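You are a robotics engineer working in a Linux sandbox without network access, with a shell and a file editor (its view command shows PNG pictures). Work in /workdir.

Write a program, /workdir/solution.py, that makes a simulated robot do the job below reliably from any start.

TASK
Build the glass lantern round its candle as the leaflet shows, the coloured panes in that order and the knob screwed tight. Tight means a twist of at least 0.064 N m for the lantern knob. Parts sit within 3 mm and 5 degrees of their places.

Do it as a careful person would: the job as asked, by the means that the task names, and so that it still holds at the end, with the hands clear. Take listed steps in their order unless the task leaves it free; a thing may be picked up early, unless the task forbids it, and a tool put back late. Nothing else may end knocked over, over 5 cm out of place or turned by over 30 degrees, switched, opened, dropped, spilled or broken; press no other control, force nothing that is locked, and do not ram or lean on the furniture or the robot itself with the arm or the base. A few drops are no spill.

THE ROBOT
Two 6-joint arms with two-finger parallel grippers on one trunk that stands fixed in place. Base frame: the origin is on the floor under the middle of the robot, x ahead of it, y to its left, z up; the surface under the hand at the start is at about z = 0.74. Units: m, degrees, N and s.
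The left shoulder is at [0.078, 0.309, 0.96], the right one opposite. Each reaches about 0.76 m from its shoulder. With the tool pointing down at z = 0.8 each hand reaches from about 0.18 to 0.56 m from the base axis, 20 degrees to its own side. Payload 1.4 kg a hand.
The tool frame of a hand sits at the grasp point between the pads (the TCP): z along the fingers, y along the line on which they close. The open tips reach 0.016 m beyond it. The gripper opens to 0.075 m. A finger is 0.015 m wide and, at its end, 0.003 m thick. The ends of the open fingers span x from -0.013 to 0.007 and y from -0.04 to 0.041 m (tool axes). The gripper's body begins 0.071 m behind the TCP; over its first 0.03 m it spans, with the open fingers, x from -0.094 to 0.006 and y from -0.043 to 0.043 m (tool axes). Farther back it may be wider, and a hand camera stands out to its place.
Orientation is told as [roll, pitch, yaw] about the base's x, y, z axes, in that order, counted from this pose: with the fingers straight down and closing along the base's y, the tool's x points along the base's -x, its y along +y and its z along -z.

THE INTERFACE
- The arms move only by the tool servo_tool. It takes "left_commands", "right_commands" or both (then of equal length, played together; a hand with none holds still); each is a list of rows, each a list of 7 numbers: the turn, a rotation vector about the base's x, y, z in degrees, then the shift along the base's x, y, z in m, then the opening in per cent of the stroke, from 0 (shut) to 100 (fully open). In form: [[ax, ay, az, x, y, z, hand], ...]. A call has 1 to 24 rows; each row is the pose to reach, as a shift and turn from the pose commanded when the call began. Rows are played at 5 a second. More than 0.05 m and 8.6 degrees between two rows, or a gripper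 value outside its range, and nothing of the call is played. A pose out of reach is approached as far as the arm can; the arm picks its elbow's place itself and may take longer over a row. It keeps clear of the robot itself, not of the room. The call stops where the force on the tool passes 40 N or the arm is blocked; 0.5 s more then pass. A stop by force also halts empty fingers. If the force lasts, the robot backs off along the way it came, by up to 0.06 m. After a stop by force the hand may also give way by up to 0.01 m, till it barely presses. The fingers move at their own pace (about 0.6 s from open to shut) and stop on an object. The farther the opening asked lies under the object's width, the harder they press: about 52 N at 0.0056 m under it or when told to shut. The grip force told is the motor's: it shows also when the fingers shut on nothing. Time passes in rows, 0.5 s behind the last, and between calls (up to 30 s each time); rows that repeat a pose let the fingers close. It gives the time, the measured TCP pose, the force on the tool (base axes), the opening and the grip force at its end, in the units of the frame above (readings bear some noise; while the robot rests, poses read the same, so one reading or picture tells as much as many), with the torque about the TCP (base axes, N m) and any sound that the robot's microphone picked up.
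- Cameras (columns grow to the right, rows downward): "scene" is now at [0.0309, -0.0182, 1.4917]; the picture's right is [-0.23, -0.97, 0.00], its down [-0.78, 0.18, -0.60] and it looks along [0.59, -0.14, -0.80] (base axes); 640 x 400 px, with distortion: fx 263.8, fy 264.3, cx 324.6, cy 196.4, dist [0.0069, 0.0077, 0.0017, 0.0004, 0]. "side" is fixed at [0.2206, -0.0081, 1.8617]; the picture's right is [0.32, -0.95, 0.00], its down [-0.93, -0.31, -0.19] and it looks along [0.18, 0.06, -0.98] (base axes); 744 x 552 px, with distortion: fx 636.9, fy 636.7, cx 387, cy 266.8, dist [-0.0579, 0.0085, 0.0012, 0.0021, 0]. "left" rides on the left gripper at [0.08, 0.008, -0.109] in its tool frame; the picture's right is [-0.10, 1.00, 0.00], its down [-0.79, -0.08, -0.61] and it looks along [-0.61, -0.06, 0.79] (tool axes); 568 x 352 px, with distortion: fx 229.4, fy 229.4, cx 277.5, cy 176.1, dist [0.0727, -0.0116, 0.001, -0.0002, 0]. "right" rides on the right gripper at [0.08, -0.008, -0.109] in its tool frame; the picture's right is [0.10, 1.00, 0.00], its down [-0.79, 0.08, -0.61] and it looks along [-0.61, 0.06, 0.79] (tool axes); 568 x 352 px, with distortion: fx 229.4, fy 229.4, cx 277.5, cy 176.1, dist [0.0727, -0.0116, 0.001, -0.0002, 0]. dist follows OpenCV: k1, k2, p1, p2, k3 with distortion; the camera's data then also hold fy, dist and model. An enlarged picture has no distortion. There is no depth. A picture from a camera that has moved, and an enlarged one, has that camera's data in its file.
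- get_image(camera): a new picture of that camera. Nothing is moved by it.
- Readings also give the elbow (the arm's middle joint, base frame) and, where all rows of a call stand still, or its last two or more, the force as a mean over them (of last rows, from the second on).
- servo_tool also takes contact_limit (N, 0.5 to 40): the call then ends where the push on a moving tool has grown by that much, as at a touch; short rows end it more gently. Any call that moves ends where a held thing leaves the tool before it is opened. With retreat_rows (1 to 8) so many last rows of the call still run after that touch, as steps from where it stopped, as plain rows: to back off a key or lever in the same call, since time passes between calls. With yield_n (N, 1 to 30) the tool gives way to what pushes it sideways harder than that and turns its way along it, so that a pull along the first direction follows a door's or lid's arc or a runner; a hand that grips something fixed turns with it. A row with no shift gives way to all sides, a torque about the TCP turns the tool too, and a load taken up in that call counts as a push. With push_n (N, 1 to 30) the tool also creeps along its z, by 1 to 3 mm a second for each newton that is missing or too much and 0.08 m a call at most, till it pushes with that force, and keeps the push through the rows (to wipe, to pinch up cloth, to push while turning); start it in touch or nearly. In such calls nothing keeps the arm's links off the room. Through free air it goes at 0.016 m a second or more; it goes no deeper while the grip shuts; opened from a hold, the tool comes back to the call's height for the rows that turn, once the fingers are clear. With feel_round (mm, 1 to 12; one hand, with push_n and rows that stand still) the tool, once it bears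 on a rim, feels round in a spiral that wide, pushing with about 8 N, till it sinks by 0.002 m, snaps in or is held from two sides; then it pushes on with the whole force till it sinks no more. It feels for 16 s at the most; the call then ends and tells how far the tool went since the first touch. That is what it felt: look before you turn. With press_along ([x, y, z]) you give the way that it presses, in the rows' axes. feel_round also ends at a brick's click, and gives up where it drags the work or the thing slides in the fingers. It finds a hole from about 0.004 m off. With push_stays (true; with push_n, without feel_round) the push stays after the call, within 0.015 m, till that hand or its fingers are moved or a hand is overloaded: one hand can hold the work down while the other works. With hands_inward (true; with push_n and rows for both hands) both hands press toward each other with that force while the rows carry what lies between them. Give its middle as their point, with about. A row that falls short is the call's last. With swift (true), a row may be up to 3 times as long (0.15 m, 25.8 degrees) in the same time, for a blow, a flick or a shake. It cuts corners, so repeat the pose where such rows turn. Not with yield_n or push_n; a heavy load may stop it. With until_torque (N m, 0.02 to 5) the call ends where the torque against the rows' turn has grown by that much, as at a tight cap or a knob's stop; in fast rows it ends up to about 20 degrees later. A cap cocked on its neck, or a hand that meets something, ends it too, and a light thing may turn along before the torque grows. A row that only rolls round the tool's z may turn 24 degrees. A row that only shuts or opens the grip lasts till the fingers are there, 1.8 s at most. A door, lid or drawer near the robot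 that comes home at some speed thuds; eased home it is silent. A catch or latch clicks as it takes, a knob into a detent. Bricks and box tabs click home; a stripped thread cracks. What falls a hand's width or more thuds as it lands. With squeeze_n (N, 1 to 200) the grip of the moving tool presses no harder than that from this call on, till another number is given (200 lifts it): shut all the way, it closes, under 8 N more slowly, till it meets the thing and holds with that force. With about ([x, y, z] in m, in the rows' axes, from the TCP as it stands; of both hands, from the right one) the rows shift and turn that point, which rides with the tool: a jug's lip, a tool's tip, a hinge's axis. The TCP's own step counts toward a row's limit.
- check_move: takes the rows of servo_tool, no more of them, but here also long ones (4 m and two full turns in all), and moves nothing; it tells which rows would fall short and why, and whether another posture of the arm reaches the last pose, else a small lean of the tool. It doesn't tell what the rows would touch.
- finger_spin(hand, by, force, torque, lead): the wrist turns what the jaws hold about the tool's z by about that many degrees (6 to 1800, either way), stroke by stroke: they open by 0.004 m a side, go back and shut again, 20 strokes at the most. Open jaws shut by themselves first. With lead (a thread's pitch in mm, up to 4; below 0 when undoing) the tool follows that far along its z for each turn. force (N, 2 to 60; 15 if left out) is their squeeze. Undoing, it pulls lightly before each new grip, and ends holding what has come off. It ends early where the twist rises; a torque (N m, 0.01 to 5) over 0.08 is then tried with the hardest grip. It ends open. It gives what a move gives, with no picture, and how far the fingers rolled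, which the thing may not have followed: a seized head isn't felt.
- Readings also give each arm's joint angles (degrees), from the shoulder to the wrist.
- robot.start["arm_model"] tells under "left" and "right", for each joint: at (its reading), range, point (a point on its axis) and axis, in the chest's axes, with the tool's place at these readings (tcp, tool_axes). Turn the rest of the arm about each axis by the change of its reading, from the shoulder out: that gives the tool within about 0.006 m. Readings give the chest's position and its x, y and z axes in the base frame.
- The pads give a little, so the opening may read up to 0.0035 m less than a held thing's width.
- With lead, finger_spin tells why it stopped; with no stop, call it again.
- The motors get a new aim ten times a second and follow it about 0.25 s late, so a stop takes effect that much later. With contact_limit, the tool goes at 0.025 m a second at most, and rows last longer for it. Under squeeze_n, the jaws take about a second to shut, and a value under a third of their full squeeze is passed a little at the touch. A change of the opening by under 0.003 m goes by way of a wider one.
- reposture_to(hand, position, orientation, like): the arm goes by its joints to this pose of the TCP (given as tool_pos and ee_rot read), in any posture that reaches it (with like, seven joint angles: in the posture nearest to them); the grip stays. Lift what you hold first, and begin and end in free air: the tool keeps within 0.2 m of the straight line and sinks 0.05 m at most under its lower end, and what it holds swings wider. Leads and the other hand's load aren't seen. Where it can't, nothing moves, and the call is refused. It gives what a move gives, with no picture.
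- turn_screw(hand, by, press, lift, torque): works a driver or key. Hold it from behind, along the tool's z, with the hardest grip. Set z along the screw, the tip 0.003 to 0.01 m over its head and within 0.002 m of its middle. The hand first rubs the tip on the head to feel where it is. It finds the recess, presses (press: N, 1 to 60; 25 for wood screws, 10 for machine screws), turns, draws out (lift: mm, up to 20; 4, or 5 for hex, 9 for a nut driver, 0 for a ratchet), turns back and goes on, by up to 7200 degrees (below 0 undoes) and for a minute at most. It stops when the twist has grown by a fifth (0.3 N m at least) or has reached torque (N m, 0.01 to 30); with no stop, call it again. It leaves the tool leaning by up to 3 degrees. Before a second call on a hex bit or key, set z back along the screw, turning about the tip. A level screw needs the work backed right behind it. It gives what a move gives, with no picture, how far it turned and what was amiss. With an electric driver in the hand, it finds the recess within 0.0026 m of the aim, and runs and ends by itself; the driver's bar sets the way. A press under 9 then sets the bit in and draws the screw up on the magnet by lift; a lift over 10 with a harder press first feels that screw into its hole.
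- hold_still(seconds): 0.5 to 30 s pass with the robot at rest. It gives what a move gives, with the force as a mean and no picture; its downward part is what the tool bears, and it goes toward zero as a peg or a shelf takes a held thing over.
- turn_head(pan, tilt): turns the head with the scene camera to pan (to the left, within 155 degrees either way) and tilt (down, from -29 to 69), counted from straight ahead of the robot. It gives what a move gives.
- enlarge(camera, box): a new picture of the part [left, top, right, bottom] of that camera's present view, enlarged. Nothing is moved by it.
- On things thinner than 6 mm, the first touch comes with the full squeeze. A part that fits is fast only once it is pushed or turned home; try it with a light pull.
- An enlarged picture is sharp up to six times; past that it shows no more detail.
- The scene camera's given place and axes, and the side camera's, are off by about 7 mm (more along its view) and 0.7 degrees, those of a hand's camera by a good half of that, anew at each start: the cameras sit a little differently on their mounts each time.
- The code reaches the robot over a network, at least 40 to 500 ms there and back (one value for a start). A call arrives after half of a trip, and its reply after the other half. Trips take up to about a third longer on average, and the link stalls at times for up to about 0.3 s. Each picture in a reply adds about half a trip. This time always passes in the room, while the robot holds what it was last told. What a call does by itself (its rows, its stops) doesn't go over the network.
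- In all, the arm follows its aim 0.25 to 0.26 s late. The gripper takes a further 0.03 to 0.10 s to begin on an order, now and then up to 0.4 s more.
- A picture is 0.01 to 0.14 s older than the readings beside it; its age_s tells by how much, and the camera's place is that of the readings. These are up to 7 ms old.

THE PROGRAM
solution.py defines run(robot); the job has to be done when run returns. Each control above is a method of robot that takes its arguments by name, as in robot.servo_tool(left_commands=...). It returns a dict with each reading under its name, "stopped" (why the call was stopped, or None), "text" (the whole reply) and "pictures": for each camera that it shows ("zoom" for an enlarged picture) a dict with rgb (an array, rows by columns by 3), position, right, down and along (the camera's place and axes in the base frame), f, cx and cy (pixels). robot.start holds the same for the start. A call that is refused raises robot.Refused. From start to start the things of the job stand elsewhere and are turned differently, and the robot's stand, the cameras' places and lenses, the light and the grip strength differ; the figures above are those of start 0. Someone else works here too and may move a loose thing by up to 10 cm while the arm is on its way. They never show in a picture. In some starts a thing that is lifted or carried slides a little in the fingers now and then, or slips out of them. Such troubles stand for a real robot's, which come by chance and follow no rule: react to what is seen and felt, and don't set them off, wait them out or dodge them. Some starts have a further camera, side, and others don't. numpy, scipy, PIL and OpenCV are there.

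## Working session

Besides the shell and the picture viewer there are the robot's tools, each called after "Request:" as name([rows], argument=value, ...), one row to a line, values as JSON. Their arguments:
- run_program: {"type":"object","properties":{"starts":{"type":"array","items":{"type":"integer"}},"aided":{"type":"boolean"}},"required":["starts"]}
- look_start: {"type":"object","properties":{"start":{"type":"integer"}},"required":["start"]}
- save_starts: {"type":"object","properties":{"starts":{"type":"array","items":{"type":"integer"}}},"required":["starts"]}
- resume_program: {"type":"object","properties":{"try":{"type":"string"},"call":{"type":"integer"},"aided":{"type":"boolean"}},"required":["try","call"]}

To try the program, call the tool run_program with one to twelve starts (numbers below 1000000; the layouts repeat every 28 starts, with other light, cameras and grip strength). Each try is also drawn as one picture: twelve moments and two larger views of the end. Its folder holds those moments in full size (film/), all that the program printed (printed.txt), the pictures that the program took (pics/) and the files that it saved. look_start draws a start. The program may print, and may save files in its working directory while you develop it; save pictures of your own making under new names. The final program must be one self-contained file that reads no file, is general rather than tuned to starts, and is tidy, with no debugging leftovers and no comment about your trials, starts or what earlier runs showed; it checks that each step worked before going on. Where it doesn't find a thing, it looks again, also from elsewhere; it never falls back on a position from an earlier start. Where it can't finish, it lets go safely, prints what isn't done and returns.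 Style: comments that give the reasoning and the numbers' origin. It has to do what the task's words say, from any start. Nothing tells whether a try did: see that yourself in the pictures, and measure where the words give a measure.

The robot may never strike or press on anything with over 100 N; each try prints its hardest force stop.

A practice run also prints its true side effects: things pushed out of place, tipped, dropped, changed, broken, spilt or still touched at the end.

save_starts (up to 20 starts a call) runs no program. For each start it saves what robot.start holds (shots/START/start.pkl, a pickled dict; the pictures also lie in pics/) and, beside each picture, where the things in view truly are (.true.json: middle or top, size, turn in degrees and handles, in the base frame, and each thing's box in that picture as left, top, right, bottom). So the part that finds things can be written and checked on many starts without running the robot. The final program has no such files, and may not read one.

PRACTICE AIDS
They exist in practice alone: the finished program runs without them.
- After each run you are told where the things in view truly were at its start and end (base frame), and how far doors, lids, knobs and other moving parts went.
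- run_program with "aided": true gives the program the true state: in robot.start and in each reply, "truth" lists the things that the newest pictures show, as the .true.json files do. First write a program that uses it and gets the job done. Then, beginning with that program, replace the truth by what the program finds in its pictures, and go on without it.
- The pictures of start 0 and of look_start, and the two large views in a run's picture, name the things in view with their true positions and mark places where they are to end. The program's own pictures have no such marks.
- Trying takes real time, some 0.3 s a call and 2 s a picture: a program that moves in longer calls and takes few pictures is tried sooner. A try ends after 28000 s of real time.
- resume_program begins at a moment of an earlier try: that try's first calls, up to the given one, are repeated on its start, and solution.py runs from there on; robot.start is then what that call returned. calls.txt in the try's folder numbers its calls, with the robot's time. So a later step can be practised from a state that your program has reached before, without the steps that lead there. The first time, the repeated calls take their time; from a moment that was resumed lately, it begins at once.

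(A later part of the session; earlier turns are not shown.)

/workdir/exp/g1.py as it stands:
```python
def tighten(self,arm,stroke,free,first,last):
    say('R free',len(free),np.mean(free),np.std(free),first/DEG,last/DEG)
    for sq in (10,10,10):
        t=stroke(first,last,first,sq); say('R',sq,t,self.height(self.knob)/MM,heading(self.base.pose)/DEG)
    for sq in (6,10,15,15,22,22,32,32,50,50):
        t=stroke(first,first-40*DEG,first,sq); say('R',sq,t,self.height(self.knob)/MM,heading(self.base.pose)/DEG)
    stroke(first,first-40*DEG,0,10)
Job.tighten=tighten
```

Request:
run_program(starts=[0,58,38,23,36,26,13,33], aided=true)

```text
start 0: the program ran to its end; ended at 1095 s after 783 calls; force stops 0; side effects: none; picture: runs/023_start0/film.png
truly, at the start (base frame, m): lantern base middle [0.542, -0.06, 0.753], turned -97.0 degrees; grooved post middle [0.377, 0.224, 0.824], turned -99.0 degrees; grooved post middle [0.368, 0.17, 0.824], turned -99.0 degrees; grooved post middle [0.36, 0.117, 0.824], turned -99.0 degrees; grooved post middle [0.351, 0.064, 0.824], turned -99.0 degrees; red glass pane middle [0.558, 0.123, 0.809], turned 4.0 degrees; yellow glass pane middle [0.553, 0.203, 0.809], turned 4.0 degrees; green glass pane middle [0.561, 0.081, 0.809], turned 4.0 degrees; blue glass pane middle [0.556, 0.161, 0.809], turned 4.0 degrees; brass candle cup middle [0.352, -0.295, 0.756], turned 34.0 degrees; cream pillar candle middle [0.4, -0.121, 0.778], turned 85.0 degrees; lantern roof middle [0.505, -0.306, 0.776], turned -71.0 degrees; lantern knob middle [0.449, -0.185, 0.754], turned 88.0 degrees; red centring cap middle [0.524, 0.55, 0.747], turned -90.0 degrees; blue centring cap middle [0.524, 0.635, 0.747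], turned -90.0 degrees; post holder middle [0.364, 0.144, 0.752], turned -99.0 degrees
truly, at the end (base frame, m): lantern base middle [0.541, -0.06, 0.753], turned -97.0 degrees; grooved post middle [0.493, 0.002, 0.826], turned -97.0 degrees; grooved post middle [0.479, -0.107, 0.826], turned 173.0 degrees; grooved post middle [0.602, -0.013, 0.826], turned 172.0 degrees; grooved post middle [0.588, -0.121, 0.826], turned 174.0 degrees; red glass pane middle [0.558, 0.123, 0.809], turned 4.0 degrees; yellow glass pane middle [0.553, 0.203, 0.809], turned 4.0 degrees; green glass pane middle [0.561, 0.081, 0.809], turned 4.0 degrees; blue glass pane middle [0.556, 0.161, 0.809], turned 4.0 degrees; brass candle cup middle [0.541, -0.059, 0.766], turned 52.0 degrees; cream pillar candle middle [0.541, -0.058, 0.793], turned 78.0 degrees; lantern roof middle [0.505, -0.306, 0.776], turned -71.0 degrees; lantern knob middle [0.449, -0.185, 0.754], turned 88.0 degrees; post holder middle [0.359, 0.141, 0.752], turned -99.0 degrees; pane holder middle [0.557, 0.142, 0.754], turned -86.0 degrees; leaflet middle [0.826, -0.037, 0.873], turned -73.0 degrees
At the post 3: something has been moved.
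At the blue pane: neither hand can take the blue pane to its place.
At the blue pane: neither hand can take the blue pane to its place.
At the blue pane: neither hand can take the blue pane to its place.
At the blue pane: neither hand can take the blue pane to its place.
At the blue pane: neither hand can take the blue pane to its place.

start 58: the program ran to its end; ended at 919 s after 450 calls; force stops 0; side effects: lantern post is still touched; picture: runs/023_start58/film.png
truly, at the start (base frame, m): lantern base middle [0.544, 0.037, 0.753], turned -9.0 degrees; grooved post middle [0.345, 0.352, 0.824], turned -86.0 degrees; grooved post middle [0.348, 0.298, 0.824], turned -86.0 degrees; grooved post middle [0.352, 0.244, 0.824], turned -86.0 degrees; grooved post middle [0.355, 0.19, 0.824], turned -86.0 degrees; red glass pane middle [0.603, 0.263, 0.809], turned 38.0 degrees; yellow glass pane middle [0.554, 0.327, 0.809], turned 38.0 degrees; green glass pane middle [0.629, 0.23, 0.809], turned 38.0 degrees; blue glass pane middle [0.58, 0.293, 0.809], turned 38.0 degrees; brass candle cup middle [0.384, -0.154, 0.756], turned -13.0 degrees; cream pillar candle middle [0.395, 0.058, 0.778], turned -21.0 degrees; lantern roof middle [0.584, -0.167, 0.776], turned 100.0 degrees; lantern knob middle [0.451, -0.145, 0.754], turned -30.0 degrees; post holder middle [0.35, 0.271, 0.752], turned -86.0 degrees; pink face cloth middle [0.43, -0.438, 0.757], its own corners [[0.424, -0.348, 0.743], [0.392, -0.463, 0.743], [0.5, -0.467, 0.753], [0.522, -0.351, 0.743]], 42% lying open; red centring cap middle [0.524, 0.7, 0.747], turned -90.0 degrees
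truly, at the end (base frame, m): lantern base middle [0.544, 0.037, 0.753], turned -9.0 degrees; grooved post middle [0.607, 0.082, 0.826], turned -99.0 degrees; grooved post middle [0.481, -0.009, 0.826], turned -100.0 degrees; grooved post middle [0.496, 0.1, 0.826], turned -100.0 degrees; grooved post middle [0.589, -0.026, 0.826], turned 171.0 degrees; red glass pane middle [0.603, 0.263, 0.809], turned 38.0 degrees; yellow glass pane middle [0.554, 0.327, 0.809], turned 38.0 degrees; green glass pane middle [0.629, 0.23, 0.809], turned 38.0 degrees; blue glass pane middle [0.58, 0.293, 0.809], turned 38.0 degrees; brass candle cup middle [0.544, 0.036, 0.766], turned 22.0 degrees; cream pillar candle middle [0.544, 0.035, 0.793], turned -9.0 degrees; lantern roof middle [0.584, -0.167, 0.776], turned 100.0 degrees; lantern knob middle [0.451, -0.145, 0.754], turned -30.0 degrees; pane holder middle [0.592, 0.278, 0.754], turned -52.0 degrees; post holder middle [0.348, 0.27, 0.752], turned -86.0 degrees; purple votive candle middle [0.374, -0.59, 0.774], turned -90.0 degrees
At the cup: out of the left arm's reach.
At the post 3: the post 3 jams.
At the post 3: the post 3 jams.
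At the post 3: the post 3 jams.
At the post 3: the post 3 jams.
At the post 3: the post 3 jams.

start 38: the program ran to its end; ended at 1792 s after 975 calls; force stops 0; side effects: none; picture: runs/023_start38/film.png
truly, at the start (base frame, m): lantern base middle [0.546, 0.054, 0.753], turned 63.0 degrees; grooved post middle [0.389, 0.251, 0.824], turned -94.0 degrees; grooved post middle [0.385, 0.197, 0.824], turned -94.0 degrees; grooved post middle [0.381, 0.144, 0.824], turned -94.0 degrees; grooved post middle [0.378, 0.09, 0.824], turned -94.0 degrees; red glass pane middle [0.614, 0.259, 0.809], turned -18.0 degrees; yellow glass pane middle [0.638, 0.335, 0.809], turned -18.0 degrees; green glass pane middle [0.601, 0.219, 0.809], turned -18.0 degrees; blue glass pane middle [0.625, 0.295, 0.809], turned -18.0 degrees; brass candle cup middle [0.376, -0.214, 0.756], turned -29.0 degrees; cream pillar candle middle [0.403, 0.006, 0.778], turned -107.0 degrees; lantern roof middle [0.532, -0.16, 0.776], turned 67.0 degrees; lantern knob middle [0.343, -0.079, 0.754], turned 144.0 degrees; post holder middle [0.383, 0.17, 0.752], turned -94.0 degrees; pane holder middle [0.62, 0.277, 0.754], turned -108.0 degrees; pink face cloth middle [0.43, -0.439, 0.757], its own corners [[0.424, -0.348, 0.743], [0.391, -0.463, 0.743], [0.5, -0.467, 0.753], [0.522, -0.351, 0.743]], 42% lying open
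truly, at the end (base frame, m): lantern base middle [0.538, 0.092, 0.753], turned 22.0 degrees; grooved post middle [0.568, 0.164, 0.826], turned -158.0 degrees; grooved post middle [0.466, 0.123, 0.826], turned -158.0 degrees; grooved post middle [0.61, 0.062, 0.826], turned -158.0 degrees; grooved post middle [0.508, 0.021, 0.826], turned -158.0 degrees; red glass pane middle [0.589, 0.112, 0.827], turned -69.0 degrees; yellow glass pane middle [0.518, 0.144, 0.827], turned 22.0 degrees; green glass pane middle [0.487, 0.072, 0.827], turned -69.0 degrees; blue glass pane middle [0.558, 0.041, 0.827], turned 21.0 degrees; brass candle cup middle [0.538, 0.092, 0.766], turned -33.0 degrees; cream pillar candle middle [0.538, 0.092, 0.793], turned -141.0 degrees; lantern roof middle [0.538, 0.092, 0.928], turned 112.0 degrees; lantern knob middle [0.538, 0.092, 0.969], turned -143.0 degrees; post holder middle [0.381, 0.17, 0.752], turned -94.0 degrees; pane holder middle [0.61, 0.278, 0.754], turned -108.0 degrees; purple votive candle middle [0.374, -0.59, 0.774], turned -90.0 degrees
At the blue pane: the fingers do not get round the post 3.
At the blue pane: no clear way for the right arm.
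At the knob: the fingers missed the knob.

start 23: the program ran to its end; ended at 242 s after 119 calls; force stops 0; side effects: none; picture: runs/023_start23/film.png
truly, at the start (base frame, m): lantern base middle [0.528, 0.055, 0.753], turned -7.0 degrees; grooved post middle [0.387, 0.212, 0.824], turned -85.0 degrees; grooved post middle [0.392, 0.159, 0.824], turned -85.0 degrees; grooved post middle [0.397, 0.105, 0.824], turned -85.0 degrees; grooved post middle [0.402, 0.051, 0.824], turned -85.0 degrees; red glass pane middle [0.541, 0.226, 0.809], turned 6.0 degrees; yellow glass pane middle [0.532, 0.305, 0.809], turned 6.0 degrees; green glass pane middle [0.545, 0.184, 0.809], turned 6.0 degrees; blue glass pane middle [0.537, 0.264, 0.809], turned 6.0 degrees; brass candle cup middle [0.605, -0.102, 0.756], turned 124.0 degrees; cream pillar candle middle [0.395, -0.212, 0.778], turned -125.0 degrees; lantern roof middle [0.541, -0.257, 0.776], turned 41.0 degrees; lantern knob middle [0.371, -0.084, 0.754], turned 49.0 degrees; post holder middle [0.395, 0.132, 0.752], turned -85.0 degrees; red centring cap middle [0.474, 0.65, 0.747], turned -90.0 degrees; blue centring cap middle [0.474, 0.735, 0.747], turned -90.0 degrees
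truly, at the end (base frame, m): lantern base middle [0.528, 0.055, 0.753], turned -7.0 degrees; grooved post middle [0.387, 0.212, 0.824], turned -85.0 degrees; grooved post middle [0.392, 0.159, 0.824], turned -85.0 degrees; grooved post middle [0.397, 0.105, 0.824], turned -85.0 degrees; grooved post middle [0.402, 0.051, 0.824], turned -85.0 degrees; red glass pane middle [0.541, 0.226, 0.809], turned 6.0 degrees; yellow glass pane middle [0.532, 0.305, 0.809], turned 6.0 degrees; green glass pane middle [0.545, 0.184, 0.809], turned 6.0 degrees; blue glass pane middle [0.537, 0.264, 0.809], turned 6.0 degrees; brass candle cup middle [0.67, -0.115, 0.756], turned 132.0 degrees; cream pillar candle middle [0.395, -0.212, 0.778], turned -125.0 degrees; lantern roof middle [0.541, -0.257, 0.776], turned 41.0 degrees; lantern knob middle [0.371, -0.084, 0.754], turned 49.0 degrees; purple votive candle middle [0.324, -0.64, 0.774], turned -90.0 degrees; pink face cloth middle [0.38, -0.489, 0.757], its own corners [[0.374, -0.398, 0.743], [0.341, -0.513, 0.743], [0.45, -0.517, 0.753], [0.472, -0.401, 0.743]], 42% lying open; purple votive candle middle [0.324, -0.715, 0.774], turned -90.0 degrees
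At the cup: the right arm stopped: stopped in row 11 (right hand): the held thing left the tool; the commanded pose is now the measured one.
At the cup: the cup is not where it was.
At the cup: neither hand can take the cup to its place.
At the cup: the fingers do not get round the cup.
At the cup: neither hand can take the cup to its place.

start 36: the program ran to its end; ended at 1197 s after 828 calls; force stops 0; side effects: none; picture: runs/023_start36/film.png
truly, at the start (base frame, m): lantern base middle [0.586, -0.139, 0.753], turned 107.0 degrees; grooved post middle [0.356, 0.193, 0.824], turned -74.0 degrees; grooved post middle [0.371, 0.141, 0.824], turned -74.0 degrees; grooved post middle [0.386, 0.089, 0.824], turned -74.0 degrees; grooved post middle [0.4, 0.037, 0.824], turned -74.0 degrees; red glass pane middle [0.575, 0.092, 0.809], turned 30.0 degrees; yellow glass pane middle [0.535, 0.161, 0.809], turned 30.0 degrees; green glass pane middle [0.596, 0.056, 0.809], turned 30.0 degrees; blue glass pane middle [0.556, 0.125, 0.809], turned 30.0 degrees; brass candle cup middle [0.364, -0.253, 0.756], turned 52.0 degrees; cream pillar candle middle [0.421, -0.1, 0.778], turned -101.0 degrees; lantern roof middle [0.59, -0.328, 0.776], turned 86.0 degrees; lantern knob middle [0.411, -0.354, 0.754], turned 132.0 degrees; red centring cap middle [0.524, 0.55, 0.747], turned -90.0 degrees; post holder middle [0.378, 0.115, 0.752], turned -74.0 degrees; blue centring cap middle [0.524, 0.635, 0.747], turned -90.0 degrees
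truly, at the end (base frame, m): lantern base middle [0.567, -0.13, 0.753], turned 92.0 degrees; grooved post middle [0.51, -0.076, 0.826], turned -178.0 degrees; grooved post middle [0.624, -0.183, 0.826], turned -88.0 degrees; grooved post middle [0.62, -0.073, 0.826], turned -88.0 degrees; grooved post middle [0.514, -0.186, 0.826], turned -88.0 degrees; red glass pane middle [0.577, 0.088, 0.809], turned 31.0 degrees; yellow glass pane middle [0.534, 0.16, 0.809], turned 31.0 degrees; green glass pane middle [0.598, 0.052, 0.809], turned 31.0 degrees; blue glass pane middle [0.512, -0.131, 0.827], turned 92.0 degrees; brass candle cup middle [0.569, -0.13, 0.766], turned 43.0 degrees; cream pillar candle middle [0.569, -0.131, 0.793], turned -134.0 degrees; lantern roof middle [0.59, -0.328, 0.776], turned 86.0 degrees; lantern knob middle [0.411, -0.354, 0.754], turned 132.0 degrees; pane holder middle [0.565, 0.108, 0.754], turned -59.0 degrees; leaflet middle [0.85, 0.026, 0.873], turned -94.0 degrees; post holder middle [0.377, 0.115, 0.752], turned -74.0 degrees
At the post 4: the fingers do not get round the post 4.
At the blue pane: the right arm stopped: stopped in row 5 (right hand): the arm was blocked; the commanded pose is now the measured one.
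At the blue pane: the right arm stopped: stopped in row 11 (right hand): the held thing left the tool; the commanded pose is now the measured one.
At the blue pane: neither hand can take the blue pane to its place.
At the green pane: the fingers do not get round the green pane.
At the green pane: no clear way for the right arm.
At the green pane: out of the right arm's reach.
At the green pane: out of the right arm's reach.
At the green pane: out of the right arm's reach.

start 26: the program ran to its end; ended at 1065 s after 672 calls; force stops 0; side effects: none; picture: runs/023_start26/film.png
truly, at the start (base frame, m): lantern base middle [0.428, 0.098, 0.753], turned 90.0 degrees; grooved post middle [0.383, 0.379, 0.824], turned -75.0 degrees; grooved post middle [0.397, 0.327, 0.824], turned -75.0 degrees; grooved post middle [0.411, 0.274, 0.824], turned -75.0 degrees; grooved post middle [0.424, 0.222, 0.824], turned -75.0 degrees; red glass pane middle [0.551, 0.304, 0.809], turned -3.0 degrees; yellow glass pane middle [0.555, 0.384, 0.809], turned -3.0 degrees; green glass pane middle [0.549, 0.262, 0.809], turned -3.0 degrees; blue glass pane middle [0.553, 0.342, 0.809], turned -3.0 degrees; brass candle cup middle [0.341, -0.031, 0.756], turned -147.0 degrees; cream pillar candle middle [0.305, 0.197, 0.778], turned 171.0 degrees; lantern roof middle [0.575, -0.105, 0.776], turned 11.0 degrees; lantern knob middle [0.553, 0.028, 0.754], turned 138.0 degrees; post holder middle [0.404, 0.3, 0.752], turned -75.0 degrees; pane holder middle [0.552, 0.323, 0.754], turned -93.0 degrees; pink face cloth middle [0.38, -0.389, 0.757], its own corners [[0.374, -0.298, 0.743], [0.341, -0.413, 0.743], [0.45, -0.417, 0.753], [0.472, -0.301, 0.743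]], 42% lying open
truly, at the end (base frame, m): lantern base middle [0.428, 0.098, 0.753], turned 90.0 degrees; grooved post middle [0.484, 0.043, 0.826], turned -90.0 degrees; grooved post middle [0.483, 0.153, 0.826], turned -90.0 degrees; grooved post middle [0.373, 0.042, 0.826], turned -90.0 degrees; grooved post middle [0.374, 0.153, 0.826], turned -90.0 degrees; red glass pane middle [0.428, 0.153, 0.827], turned 0.0 degrees; yellow glass pane middle [0.374, 0.097, 0.827], turned -90.0 degrees; green glass pane middle [0.429, 0.043, 0.827], turned 0.0 degrees; blue glass pane middle [0.484, 0.098, 0.827], turned -90.0 degrees; brass candle cup middle [0.428, 0.097, 0.766], turned -123.0 degrees; cream pillar candle middle [0.429, 0.097, 0.793], turned 170.0 degrees; lantern roof middle [0.428, 0.099, 0.928], turned 90.0 degrees; lantern knob middle [0.553, 0.028, 0.754], turned 138.0 degrees; purple votive candle middle [0.324, -0.54, 0.774], turned -90.0 degrees; purple votive candle middle [0.324, -0.615, 0.774], turned -90.0 degrees; pink face cloth middle [0.38, -0.389, 0.757], its own corners [[0.374, -0.298, 0.743], [0.341, -0.413, 0.743], [0.45, -0.417, 0.753], [0.472, -0.301, 0.743]], 42% lying open
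At the knob: neither hand can take the knob to its place.
At the knob: neither hand can take the knob to its place.
At the knob: neither hand can take the knob to its place.
At the knob: neither hand can take the knob to its place.
At the knob: neither hand can take the knob to its place.

start 13: the program ran to its end; ended at 2140 s after 1187 calls; force stops 0; side effects: none; picture: runs/023_start13/film.png
truly, at the start (base frame, m): lantern base middle [0.503, 0.103, 0.753], turned -77.0 degrees; grooved post middle [0.37, 0.299, 0.824], turned -94.0 degrees; grooved post middle [0.367, 0.245, 0.824], turned -94.0 degrees; grooved post middle [0.363, 0.192, 0.824], turned -94.0 degrees; grooved post middle [0.359, 0.138, 0.824], turned -94.0 degrees; red glass pane middle [0.576, 0.288, 0.809], turned 9.0 degrees; yellow glass pane middle [0.563, 0.366, 0.809], turned 9.0 degrees; green glass pane middle [0.583, 0.246, 0.809], turned 9.0 degrees; blue glass pane middle [0.57, 0.325, 0.809], turned 9.0 degrees; brass candle cup middle [0.29, 0.205, 0.756], turned 2.0 degrees; cream pillar candle middle [0.304, -0.147, 0.778], turned -98.0 degrees; lantern roof middle [0.478, -0.085, 0.776], turned -2.0 degrees; lantern knob middle [0.359, -0.007, 0.754], turned -46.0 degrees; post holder middle [0.365, 0.219, 0.752], turned -94.0 degrees; pane holder middle [0.573, 0.306, 0.754], turned -81.0 degrees; pink face cloth middle [0.38, -0.388, 0.757], its own corners [[0.374, -0.298, 0.743], [0.342, -0.413, 0.743], [0.45, -0.417, 0.753], [0.472, -0.301, 0.743]], 42% lying open
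truly, at the end (base frame, m): lantern base middle [0.503, 0.103, 0.753], turned -77.0 degrees; grooved post middle [0.437, 0.144, 0.826], turned -78.0 degrees; grooved post middle [0.461, 0.037, 0.826], turned -167.0 degrees; grooved post middle [0.545, 0.168, 0.826], turned -77.0 degrees; grooved post middle [0.568, 0.061, 0.826], turned -77.0 degrees; red glass pane middle [0.513, 0.049, 0.827], turned 12.0 degrees; yellow glass pane middle [0.557, 0.113, 0.827], turned -78.0 degrees; green glass pane middle [0.492, 0.156, 0.827], turned 12.0 degrees; blue glass pane middle [0.449, 0.091, 0.827], turned -78.0 degrees; brass candle cup middle [0.503, 0.103, 0.766], turned 69.0 degrees; cream pillar candle middle [0.504, 0.103, 0.793], turned -68.0 degrees; lantern roof middle [0.503, 0.102, 0.928], turned 12.0 degrees; lantern knob middle [0.503, 0.102, 0.969], turned 35.0 degrees; post holder middle [0.362, 0.218, 0.752], turned -94.0 degrees; purple votive candle middle [0.324, -0.54, 0.774], turned -90.0 degrees; purple votive candle middle [0.324, -0.615, 0.774], turned -90.0 degrees
At the roof: the post 2 is not where it should be.
At the roof: the post 2 is not where it should be.
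At the roof: the post 2 is not where it should be.
At the knob: the fingers missed the knob.

start 33: the program ran to its end; ended at 1858 s after 1080 calls; force stops 0; side effects: none; picture: runs/023_start33/film.png
truly, at the start (base frame, m): lantern base middle [0.419, -0.072, 0.753], turned -166.0 degrees; grooved post middle [0.343, 0.259, 0.824], turned -105.0 degrees; grooved post middle [0.329, 0.207, 0.824], turned -105.0 degrees; grooved post middle [0.315, 0.155, 0.824], turned -105.0 degrees; grooved post middle [0.301, 0.103, 0.824], turned -105.0 degrees; red glass pane middle [0.475, 0.12, 0.809], turned -15.0 degrees; yellow glass pane middle [0.495, 0.197, 0.809], turned -15.0 degrees; green glass pane middle [0.464, 0.079, 0.809], turned -15.0 degrees; blue glass pane middle [0.485, 0.156, 0.809], turned -15.0 degrees; brass candle cup middle [0.264, -0.23, 0.756], turned 85.0 degrees; cream pillar candle middle [0.407, -0.257, 0.778], turned -24.0 degrees; lantern roof middle [0.537, -0.307, 0.776], turned -11.0 degrees; lantern knob middle [0.34, -0.281, 0.754], turned 9.0 degrees; red centring cap middle [0.424, 0.6, 0.747], turned -90.0 degrees; post holder middle [0.322, 0.181, 0.752], turned -105.0 degrees; green centring cap middle [0.504, 0.6, 0.747], turned -90.0 degrees
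truly, at the end (base frame, m): lantern base middle [0.409, -0.066, 0.753], turned -174.0 degrees; grooved post middle [0.458, -0.006, 0.826], turned -174.0 degrees; grooved post middle [0.348, -0.017, 0.826], turned -174.0 degrees; grooved post middle [0.36, -0.127, 0.826], turned -174.0 degrees; grooved post middle [0.469, -0.115, 0.826], turned -174.0 degrees; red glass pane middle [0.414, -0.121, 0.827], turned 5.0 degrees; yellow glass pane middle [0.464, -0.061, 0.827], turned -85.0 degrees; green glass pane middle [0.404, -0.011, 0.827], turned 5.0 degrees; blue glass pane middle [0.354, -0.072, 0.827], turned -85.0 degrees; brass candle cup middle [0.408, -0.067, 0.766], turned 57.0 degrees; cream pillar candle middle [0.409, -0.067, 0.793], turned -13.0 degrees; lantern roof middle [0.409, -0.066, 0.928], turned 5.0 degrees; lantern knob middle [0.409, -0.066, 0.969], turned 119.0 degrees; leaflet middle [0.688, 0.012, 0.873], turned -88.0 degrees; pane holder middle [0.474, 0.139, 0.754], turned -104.0 degrees; post holder middle [0.321, 0.181, 0.752], turned -104.0 degrees
At the candle: the candle jams.
At the blue pane: the left arm stopped: stopped in row 5 (left hand): the arm was blocked; the commanded pose is now the measured one.
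At the red pane: the fingers do not get round the red pane.
At the red pane: the fingers do not get round the red pane.
At the roof: the post 1 is not where it should be.
```

```bash
cd /workdir; ls; wc -l src/* dev/* exp/g1.py
```

```text
dev
exp
pics
runs
shots
solution.py
src
start0
view
    10 src/00_head.py
   155 src/10_geometry.py
   232 src/20_shapes.py
    96 src/30_belief.py
   203 src/40_vision.py
   201 src/50_arm.py
   300 src/60_scene.py
   565 src/70_job.py
     5 dev/build.sh
    23 dev/cal0.py
    10 dev/crop.py
    39 dev/dims.py
     8 dev/ed.py
    15 dev/fing.py
    18 dev/id1.py
   295 dev/id2.pkl
    23 dev/id2.py
    32 dev/id3.py
    15 dev/id4.py
    18 dev/kin0.py
    44 dev/lib.py
    12 dev/load.py
    14 dev/mont.py
     7 dev/off.py
     1 dev/p28.sh
    33 dev/plan28.py
    31 dev/reach.py
    21 dev/reach2.py
    21 dev/reach3.py
    19 dev/summ.py
    26 dev/t_find.py
   114 dev/wrap.py
     8 exp/g1.py
  2614 total
```

```bash
cd /workdir; cat src/00_head* src/10_geometry* src/20_shapes*
```

```text
"""Builds the glass lantern."""
from collections import namedtuple
from functools import lru_cache
from itertools import permutations, product

import cv2
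import numpy as np
from scipy.sparse.csgraph import dijkstra
from scipy.spatial import KDTree
from scipy.spatial.transform import Rotation


# ---------------------------------------------------------------- geometry

MM = 1e-3
DEG = np.pi / 180
UP = np.array([0.0, 0.0, 1.0])
TABLE = 0.74    # defines height; what the real one differs by counts as the arms' error
norm = np.linalg.norm
inv = np.linalg.inv


def turn(vector):
    return cv2.Rodrigues(np.asarray(vector, float))[0]


def turn_vector(matrix):
    return Rotation.from_matrix(matrix).as_rotvec()


def pose(R=np.eye(3), p=(0, 0, 0)):
    T = np.eye(4)
    T[:3, :3], T[:3, 3] = R, p
    return T


def placed(x, y, z, yaw=0.0):
    return pose(turn(UP * yaw), (x, y, z))


def shifted(T, by):
    return pose(p=by) @ T


def heading(T):
    return np.arctan2(T[1, 0], T[0, 0])


def apply(T, points):
    return np.asarray(points, float) @ T[:3, :3].T + T[:3, 3]


def carried(frames, points):
    """apply() for many frames at once; columns past the third are kept as they are."""
    out = np.empty(frames.shape[:-2] + points.shape)
    out[..., :3] = points[:, :3] @ np.swapaxes(frames[..., :3, :3], -1, -2) + frames[..., None, :3, 3]
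    out[..., 3:] = points[:, 3:]
    return out


def from_twist(d):
    return pose(turn(d[:3]), d[3:])


def to_twist(T):
    return np.r_[turn_vector(T[:3, :3]), T[:3, 3]]


def spread(degrees, mm):
    """Standard deviations of a pose: three turns, then three shifts."""
    return np.r_[np.ones(3) * degrees * DEG, np.ones(3) * mm * MM]


# ---------------------------------------------------------------- arm kinematics
# Lengths and ranges are those of robot.start["arm_model"], restated for the
# posture with the upper arm upright, the forearm level and the tool down.

SIDE = {"left": 1, "right": -1}
JOINT_AXES = (2, 1, 1, 1, 0, 2)
JOINT_OFFSETS = np.array([[0, 0, 0], [0.02, 0, 0], [0, 0, 0.264], [0.245, 0, 0.06],
                          [0, 0, -0.074], [0, 0, 0]])
TOOL_DOWN = np.diag([-1.0, 1.0, -1.0])
WRIST_TO_TCP = pose(TOOL_DOWN, (-0.044, 0, -0.1663))
JOINT_MIN = np.array([-148, -88, -88, -178, -88, -118]) * DEG
JOINT_MAX = np.array([148, 118, 85, -2, 88, 118]) * DEG


def shoulder(hand):
    return np.array([0.06, 0.3 * SIDE[hand], 0.96])


def link_frames(hand, q):
    """Frames of the six links and of the tool, for one posture or many."""
    q = np.asarray(q)
    T, frames = pose(p=shoulder(hand)), []
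    for j, axis in enumerate(JOINT_AXES):
        a, b = (axis + 1) % 3, (axis + 2) % 3
        step = np.empty(q.shape[:-1] + (4, 4))
        step[...] = pose(p=JOINT_OFFSETS[j])
        step[..., a, a] = step[..., b, b] = np.cos(q[..., j])
        step[..., b, a] = np.sin(q[..., j])
        step[..., a, b] = -step[..., b, a]
        T = T @ step
        frames.append(T)
    return frames + [T @ WRIST_TO_TCP]


def forward(hand, q):
    return link_frames(hand, q)[-1]


def inverse(hand, T):
    """Elbow-up joint angles for one tool pose or many; NaN where it is too far."""
    W = T @ inv(WRIST_TO_TCP)
    x, y, z = np.moveaxis(W[..., :3, 3] - shoulder(hand), -1, 0)
    q1 = np.arctan2(y, x)
    c, s = np.cos(q1)[..., None], np.sin(q1)[..., None]
    outward = c * W[..., 0, :3] + s * W[..., 1, :3]
    across = c * W[..., 1, :3] - s * W[..., 0, :3]
    pitch = np.arctan2(outward[..., 2], W[..., 2, 2])
    q5 = -np.arcsin(np.clip(across[..., 2], -1, 1))
    q6 = np.arctan2(across[..., 0], across[..., 1])
    lead, upper, fore, drop = norm(JOINT_OFFSETS[1:5], axis=1)
    out, up = np.hypot(x, y) - lead + drop * np.sin(pitch), z + drop * np.cos(pitch)
    cosine = (out ** 2 + up ** 2 - upper ** 2 - fore ** 2) / (2 * upper * fore)
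    bend = np.arccos(np.where(np.abs(cosine) < 1, cosine, np.nan))
    q2 = np.arctan2(out, up) - np.arctan2(fore * np.sin(bend), upper + fore * np.cos(bend))
    q3 = bend - np.arctan2(JOINT_OFFSETS[3, 0], JOINT_OFFSETS[3, 2])
    return np.stack([q1, q2, q3, pitch - q2 - q3, q5, q6], -1)


def joint_room(q):
    """How far the nearest joint is from its end, or the elbow from straight."""
    straight = q[..., 2] + 60 * DEG
    room = np.minimum(np.minimum(q - JOINT_MIN, JOINT_MAX - q).min(-1), straight)
    return np.nan_to_num(room, nan=-1.0)


def jacobian(hand, q, point):
    """Turn and shift of a point that rides with the tool, per radian of each joint."""
    frames = link_frames(hand, q)
    axes = np.array([F[:3, k] for F, k in zip(frames, JOINT_AXES)])
    levers = apply(frames[-1], point) - np.array([F[:3, 3] for F in frames[:6]])
    return np.r_[axes.T, np.cross(axes, levers).T]


def read_pose(reply, hand):
    R = Rotation.from_euler("xyz", reply[hand + "_ee_rot"], degrees=True).as_matrix()
    return pose(R @ TOOL_DOWN, reply[hand + "_tool_pos"])


def read_joints(reply, hand):
    """The joint readings, sharpened by the tool's: 0.1 degree is nearly 1 mm there."""
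    a, s = reply[hand + "_joint angles"], SIDE[hand]
    q = np.array([-s * a[0], a[1], a[3] - 90, a[4] - 90, s * (a[5] - 90), s * a[6]]) * DEG
    T, told = forward(hand, q), read_pose(reply, hand)
    gap = np.r_[turn_vector(told[:3, :3] @ T[:3, :3].T), told[:3, 3] - T[:3, 3]]
    weight = 0.04 * DEG / spread(0.04, 0.06)
    J = jacobian(hand, q, (0, 0, 0)) * weight[:, None]
    return q + np.linalg.solve(J.T @ J + np.eye(6), J.T @ (gap * weight))


def camera_pose(picture):
    U, _, V = np.linalg.svd(np.c_[picture["right"], picture["down"], picture["along"]])
    return pose(U @ V, picture["position"])


# ---------------------------------------------------------------- shapes

def rectangle(length, width=None, x=0, y=0):
    half = np.array([length, width or length]) / 2
    return np.array([[1, -1], [1, 1], [-1, 1], [-1, -1]]) * half + [x, y]


def circle(count):
    angles = (np.arange(count) + 0.5) * 2 * np.pi / count
    return np.c_[np.cos(angles), np.sin(angles)]


def at_height(outline, z):
    return np.c_[outline, np.full(len(outline), z)] * MM


class Shape:
    """The edges that the cameras look for, and the convex solids that hide
    other things and are kept clear of. Sizes go in as mm; z = 0 is the foot."""

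    def __init__(self, symmetry=1, colour="warm"):
        self.symmetry = symmetry    # turns about z that look alike; 0 if round
        self.yaws = np.arange(0, 360 / symmetry, 4) * DEG if symmetry else [0]
        self.colour = colour
        self.edges, self.cones, self.solids = [], [], []
        self.hull = np.zeros((0, 3))

    def line(self, a, b):
        self.edges.append(np.array([[a, b]], float) * MM)

    def loop(self, outline, z):
        for a, b in zip(outline, np.roll(outline, -1, 0)):
            self.line([*a, z], [*b, z])

    def ring(self, radius, z, x=0, y=0):
        """A circle as short tangents, so that every sample lies on it."""
        rays = circle(48 if radius > 10 else 16)
        points, along = rays * radius + [x, y], rays[:, ::-1] * [-0.05, 0.05]
        tangents = np.stack([at_height(points - along, z), at_height(points + along, z)], 1)
        self.edges += np.split(tangents, 4)

    def solid(self, lower, z0, z1, upper=None):
        a, b = at_height(lower, z0), at_height(lower if upper is None else upper, z1)
        normals = np.cross(np.roll(a + b, -1, 0) - a - b, b - a)
        normals /= norm(normals, axis=1)[:, None]
        self.solids.append((np.r_[normals, [UP, -UP]],
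                            np.r_[(normals * a).sum(1), z1 * MM, -z0 * MM]))
        rims = zip(np.r_[a, b, a], np.r_[np.roll(a, 1, 0), np.roll(b, 1, 0), b])
        points = [np.linspace(p, q, int(norm(q - p) / (16 * MM)) + 2) for p, q in rims]
        self.hull = np.unique(np.concatenate([self.hull] + points).round(5), axis=0)
        self.middle = (self.hull.min(0) + self.hull.max(0)) / 2
        self.radius = norm(self.hull - self.middle, axis=1).max()

    def prism(self, lower, z0, z1, upper=None, foot=True):
        upper = lower if upper is None else upper
        self.solid(lower, z0, z1, upper)
        self.loop(upper, z1)
        if foot:
            self.loop(lower, z0)
        for a, b in zip(lower, upper):
            self.line([*a, z0], [*b, z1])

    def lathe(self, profile, rings=()):
        for (r0, z0), (r1, z1) in zip(profile, profile[1:]):
            self.cones.append(np.array([r0, z0, r1, z1]) * MM)
            rays = circle(12 if r0 > 5 else 6)
            self.solid(rays * r0, z0, z1, rays * r1)
        for i in rings:
            self.ring(*profile[i])

    def segments(self, eye):
        """All edges, with the round parts' outlines as seen from eye, and each one's number."""
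        edges = list(self.edges)
        bearing, distance = np.arctan2(eye[1], eye[0]), np.hypot(eye[0], eye[1])
        for r0, z0, r1, z1 in self.cones:
            cosine = (r0 + (r1 - r0) * (eye[2] - z0) / (z1 - z0)) / distance
            if abs(cosine) < 1:
                for a in bearing + np.arccos(cosine) * np.array([1, -1]):
                    ray = np.array([np.cos(a), np.sin(a)])
                    edges.append(np.array([[[*ray * r0, z0], [*ray * r1, z1]]]))
        return np.concatenate(edges), np.repeat(np.arange(len(edges)), list(map(len, edges)))

    def hides(self, eye, points, grow):
        """Which of the points have one of the solids, grown so much, between them and eye."""
        hidden = np.zeros(len(points), bool)
        for normals, offsets in self.solids:
            a, b = points @ normals.T - offsets - grow, normals @ eye - offsets - grow
            crossing = a / np.where(a == b, 1, a - b)
            enter = np.where(a > 0, np.where(b < 0, crossing, 2), 0).max(1)
            leave = np.where((a <= 0) & (b > 0), crossing, 1).min(1)
            hidden |= enter < leave
        return hidden

    def distance(self, points):
        """Distance to the nearest solid; too small, never too large, off its corners."""
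        return np.min([(points @ n.T - d).max(-1) for n, d in self.solids], 0)


# The kit's sizes in mm, measured on enlarged pictures of its parts.
PITCH = 110             # between the sockets of the base, and the holes of the roof
BASE_TOP = 26
TENON = 15              # the length of a post's square foot
POST_TOP = 140          # from the post's foot, without the pin
PANE = (98, 3, 122)
CHIMNEY_TOP = 64
STUD_TOP = 73
PANES_FROM_ABOVE = ("red", "yellow", "green", "blue")    # the leaflet's ring, anticlockwise


def base_shape():
    shape = Shape(4, "grey")
    shape.prism(rectangle(150), 0, BASE_TOP, foot=False)    # its foot is lost in shadow
    for x, y in rectangle(PITCH):
        shape.loop(rectangle(13, 13, x, y), BASE_TOP)
    shape.ring(24.75, BASE_TOP)
    return shape


def cup_shape():
    shape = Shape(0)
    shape.lathe([(23.5, 0), (23.5, 31.8)], rings=(0, 1))
    return shape


def candle_shape():
    shape = Shape(0, "wax")
    shape.lathe([(19, 0), (19, 66.5), (17, 69.3)], rings=(0, 2))
    shape.solid(rectangle(2), 69, 77)
    return shape


def post_shape():
    shape = Shape(4)
    shape.prism(rectangle(12), 2, TENON)
    shape.solid(rectangle(20), TENON + 0.5, POST_TOP)
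    side = np.array([10 - 10j, 10 - 2.25j, 5 - 2.25j, 5 + 2.25j, 10 + 2.25j])    # with its groove
    outline = np.array([(corner.real, corner.imag) for k in range(4) for corner in side * 1j ** k])
    shape.loop(outline, TENON + 0.5)
    shape.loop(outline, POST_TOP)
    for x, y in outline[np.abs(outline).max(1) > 9]:
        shape.line([x, y, TENON], [x, y, POST_TOP])
    shape.solid(circle(6) * 3.3, POST_TOP, POST_TOP + 10)
    return shape


def pane_shape(colour):
    shape = Shape(2, colour)
    shape.prism(rectangle(*PANE[:2]), 0, PANE[2])
    return shape


def roof_shape():
    shape = Shape(4)
    shape.prism(rectangle(140), 0, 12)
    for x, y in rectangle(PITCH):
        shape.ring(4.1, 12, x, y)
    shape.prism(rectangle(94.2), 13.9, 40, rectangle(35.7))
    shape.lathe([(16.6, 40), (16.6, CHIMNEY_TOP)], rings=(1,))
    shape.lathe([(2.7, CHIMNEY_TOP), (2.7, STUD_TOP)])
    return shape


def knob_shape():
    shape = Shape(0)
    shape.lathe([(11, 0), (11, 7)], rings=(0,))
    shape.lathe([(14, 7), (14, 20.1), (11.1, 24.9), (5, 27.7)], rings=(0, 1, 2))
    return shape


def block_shape(length, width, height):
    shape = Shape(2)
    shape.prism(rectangle(length, width), 0, height, foot=False)
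    return shape


def leaflet_shape():
    """An A3 card that leans back on a stand and faces the robot."""
    shape = Shape(1, "pale")
    shape.yaws = np.arange(-48, 49, 4) * DEG
    shape.solid(rectangle(190, 420, 28), 0, 265, rectangle(4, 420, 69))
    corners = [(-67, -210, 1), (-67, 210, 1), (67, 210, 265), (67, -210, 265)]
    for a, b in zip(corners, np.roll(corners, 1, 0)):
        shape.line(a, b)
    return shape


# ---------------------------------------------------------------- the arm's body
# Measured on pictures that one hand took of the other, in mm.

# Sections of a finger in the tool frame: z, least x, most x, thickness.
FINGER = np.array([[-65, -90, 9, 23], [-50, -56, 8, 21], [-40, -43, 8, 17],
                   [-20, -29, 7, 10], [0, -17, 6, 5], [16, -7, 5, 3]])
STROKE = 75 * MM
PAD = np.array([-3, 0, 6]) * MM    # the middle of the finger pads
# Balls (x, y, z, radius) round the upper arm, the forearm, the wrist and, in the
# tool frame, round the gripper's body and its camera.
LINK_BALLS = {
    1: [(0, 0, z, 48) for z in (70, 135, 200, 264)],
    2: [(x, 0, 60, 42) for x in (50, 100, 150, 200, 245)],
    3: [(38, 0, -30, 42), (68, 0, -74, 42), (0, 0, -74, 42)],
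    6: [(x, y, -79, 16) for x in (-78, -55, -32, -9) for y in (-31, 0, 31)]
       + [(-44, 0, -120, 36), (-75, 0, -100, 22), (85, 0, -120, 24)]
       + [(x, 0, -123, 12) for x in (5, 28, 50)]}


@lru_cache
def finger_shape(opening):
    shape = Shape()
    for side in (1, -1):
        cuts = [rectangle(x1 - x0, thick, (x0 + x1) / 2, side * (opening / MM + thick) / 2)
                for _, x0, x1, thick in FINGER]
        for i in range(len(FINGER) - 1):
            shape.solid(cuts[i], FINGER[i, 0], FINGER[i + 1, 0], cuts[i + 1])
    shape.solid(rectangle(98, 90, -43), -92, -65)
    return shape


@lru_cache
def finger_balls(opening):
    balls = []
    for z in (14.5, 7, -1, -9, -18, -28, -40, -55):
        x0, x1, thick = (np.interp(z, FINGER[:, 0], column) for column in FINGER.T[1:])
        for x in np.linspace(x0 + thick / 2, x1 - thick / 2, 3 if z > -50 else 4):
            balls += [(x, side * (opening / MM + thick) / 2, z, thick / 2) for side in (1, -1)]
    return np.array(balls) * MM


def link_balls(frames):
    return np.concatenate([carried(frames[k], np.array(balls) * MM)
                           for k, balls in LINK_BALLS.items()], -2)
```

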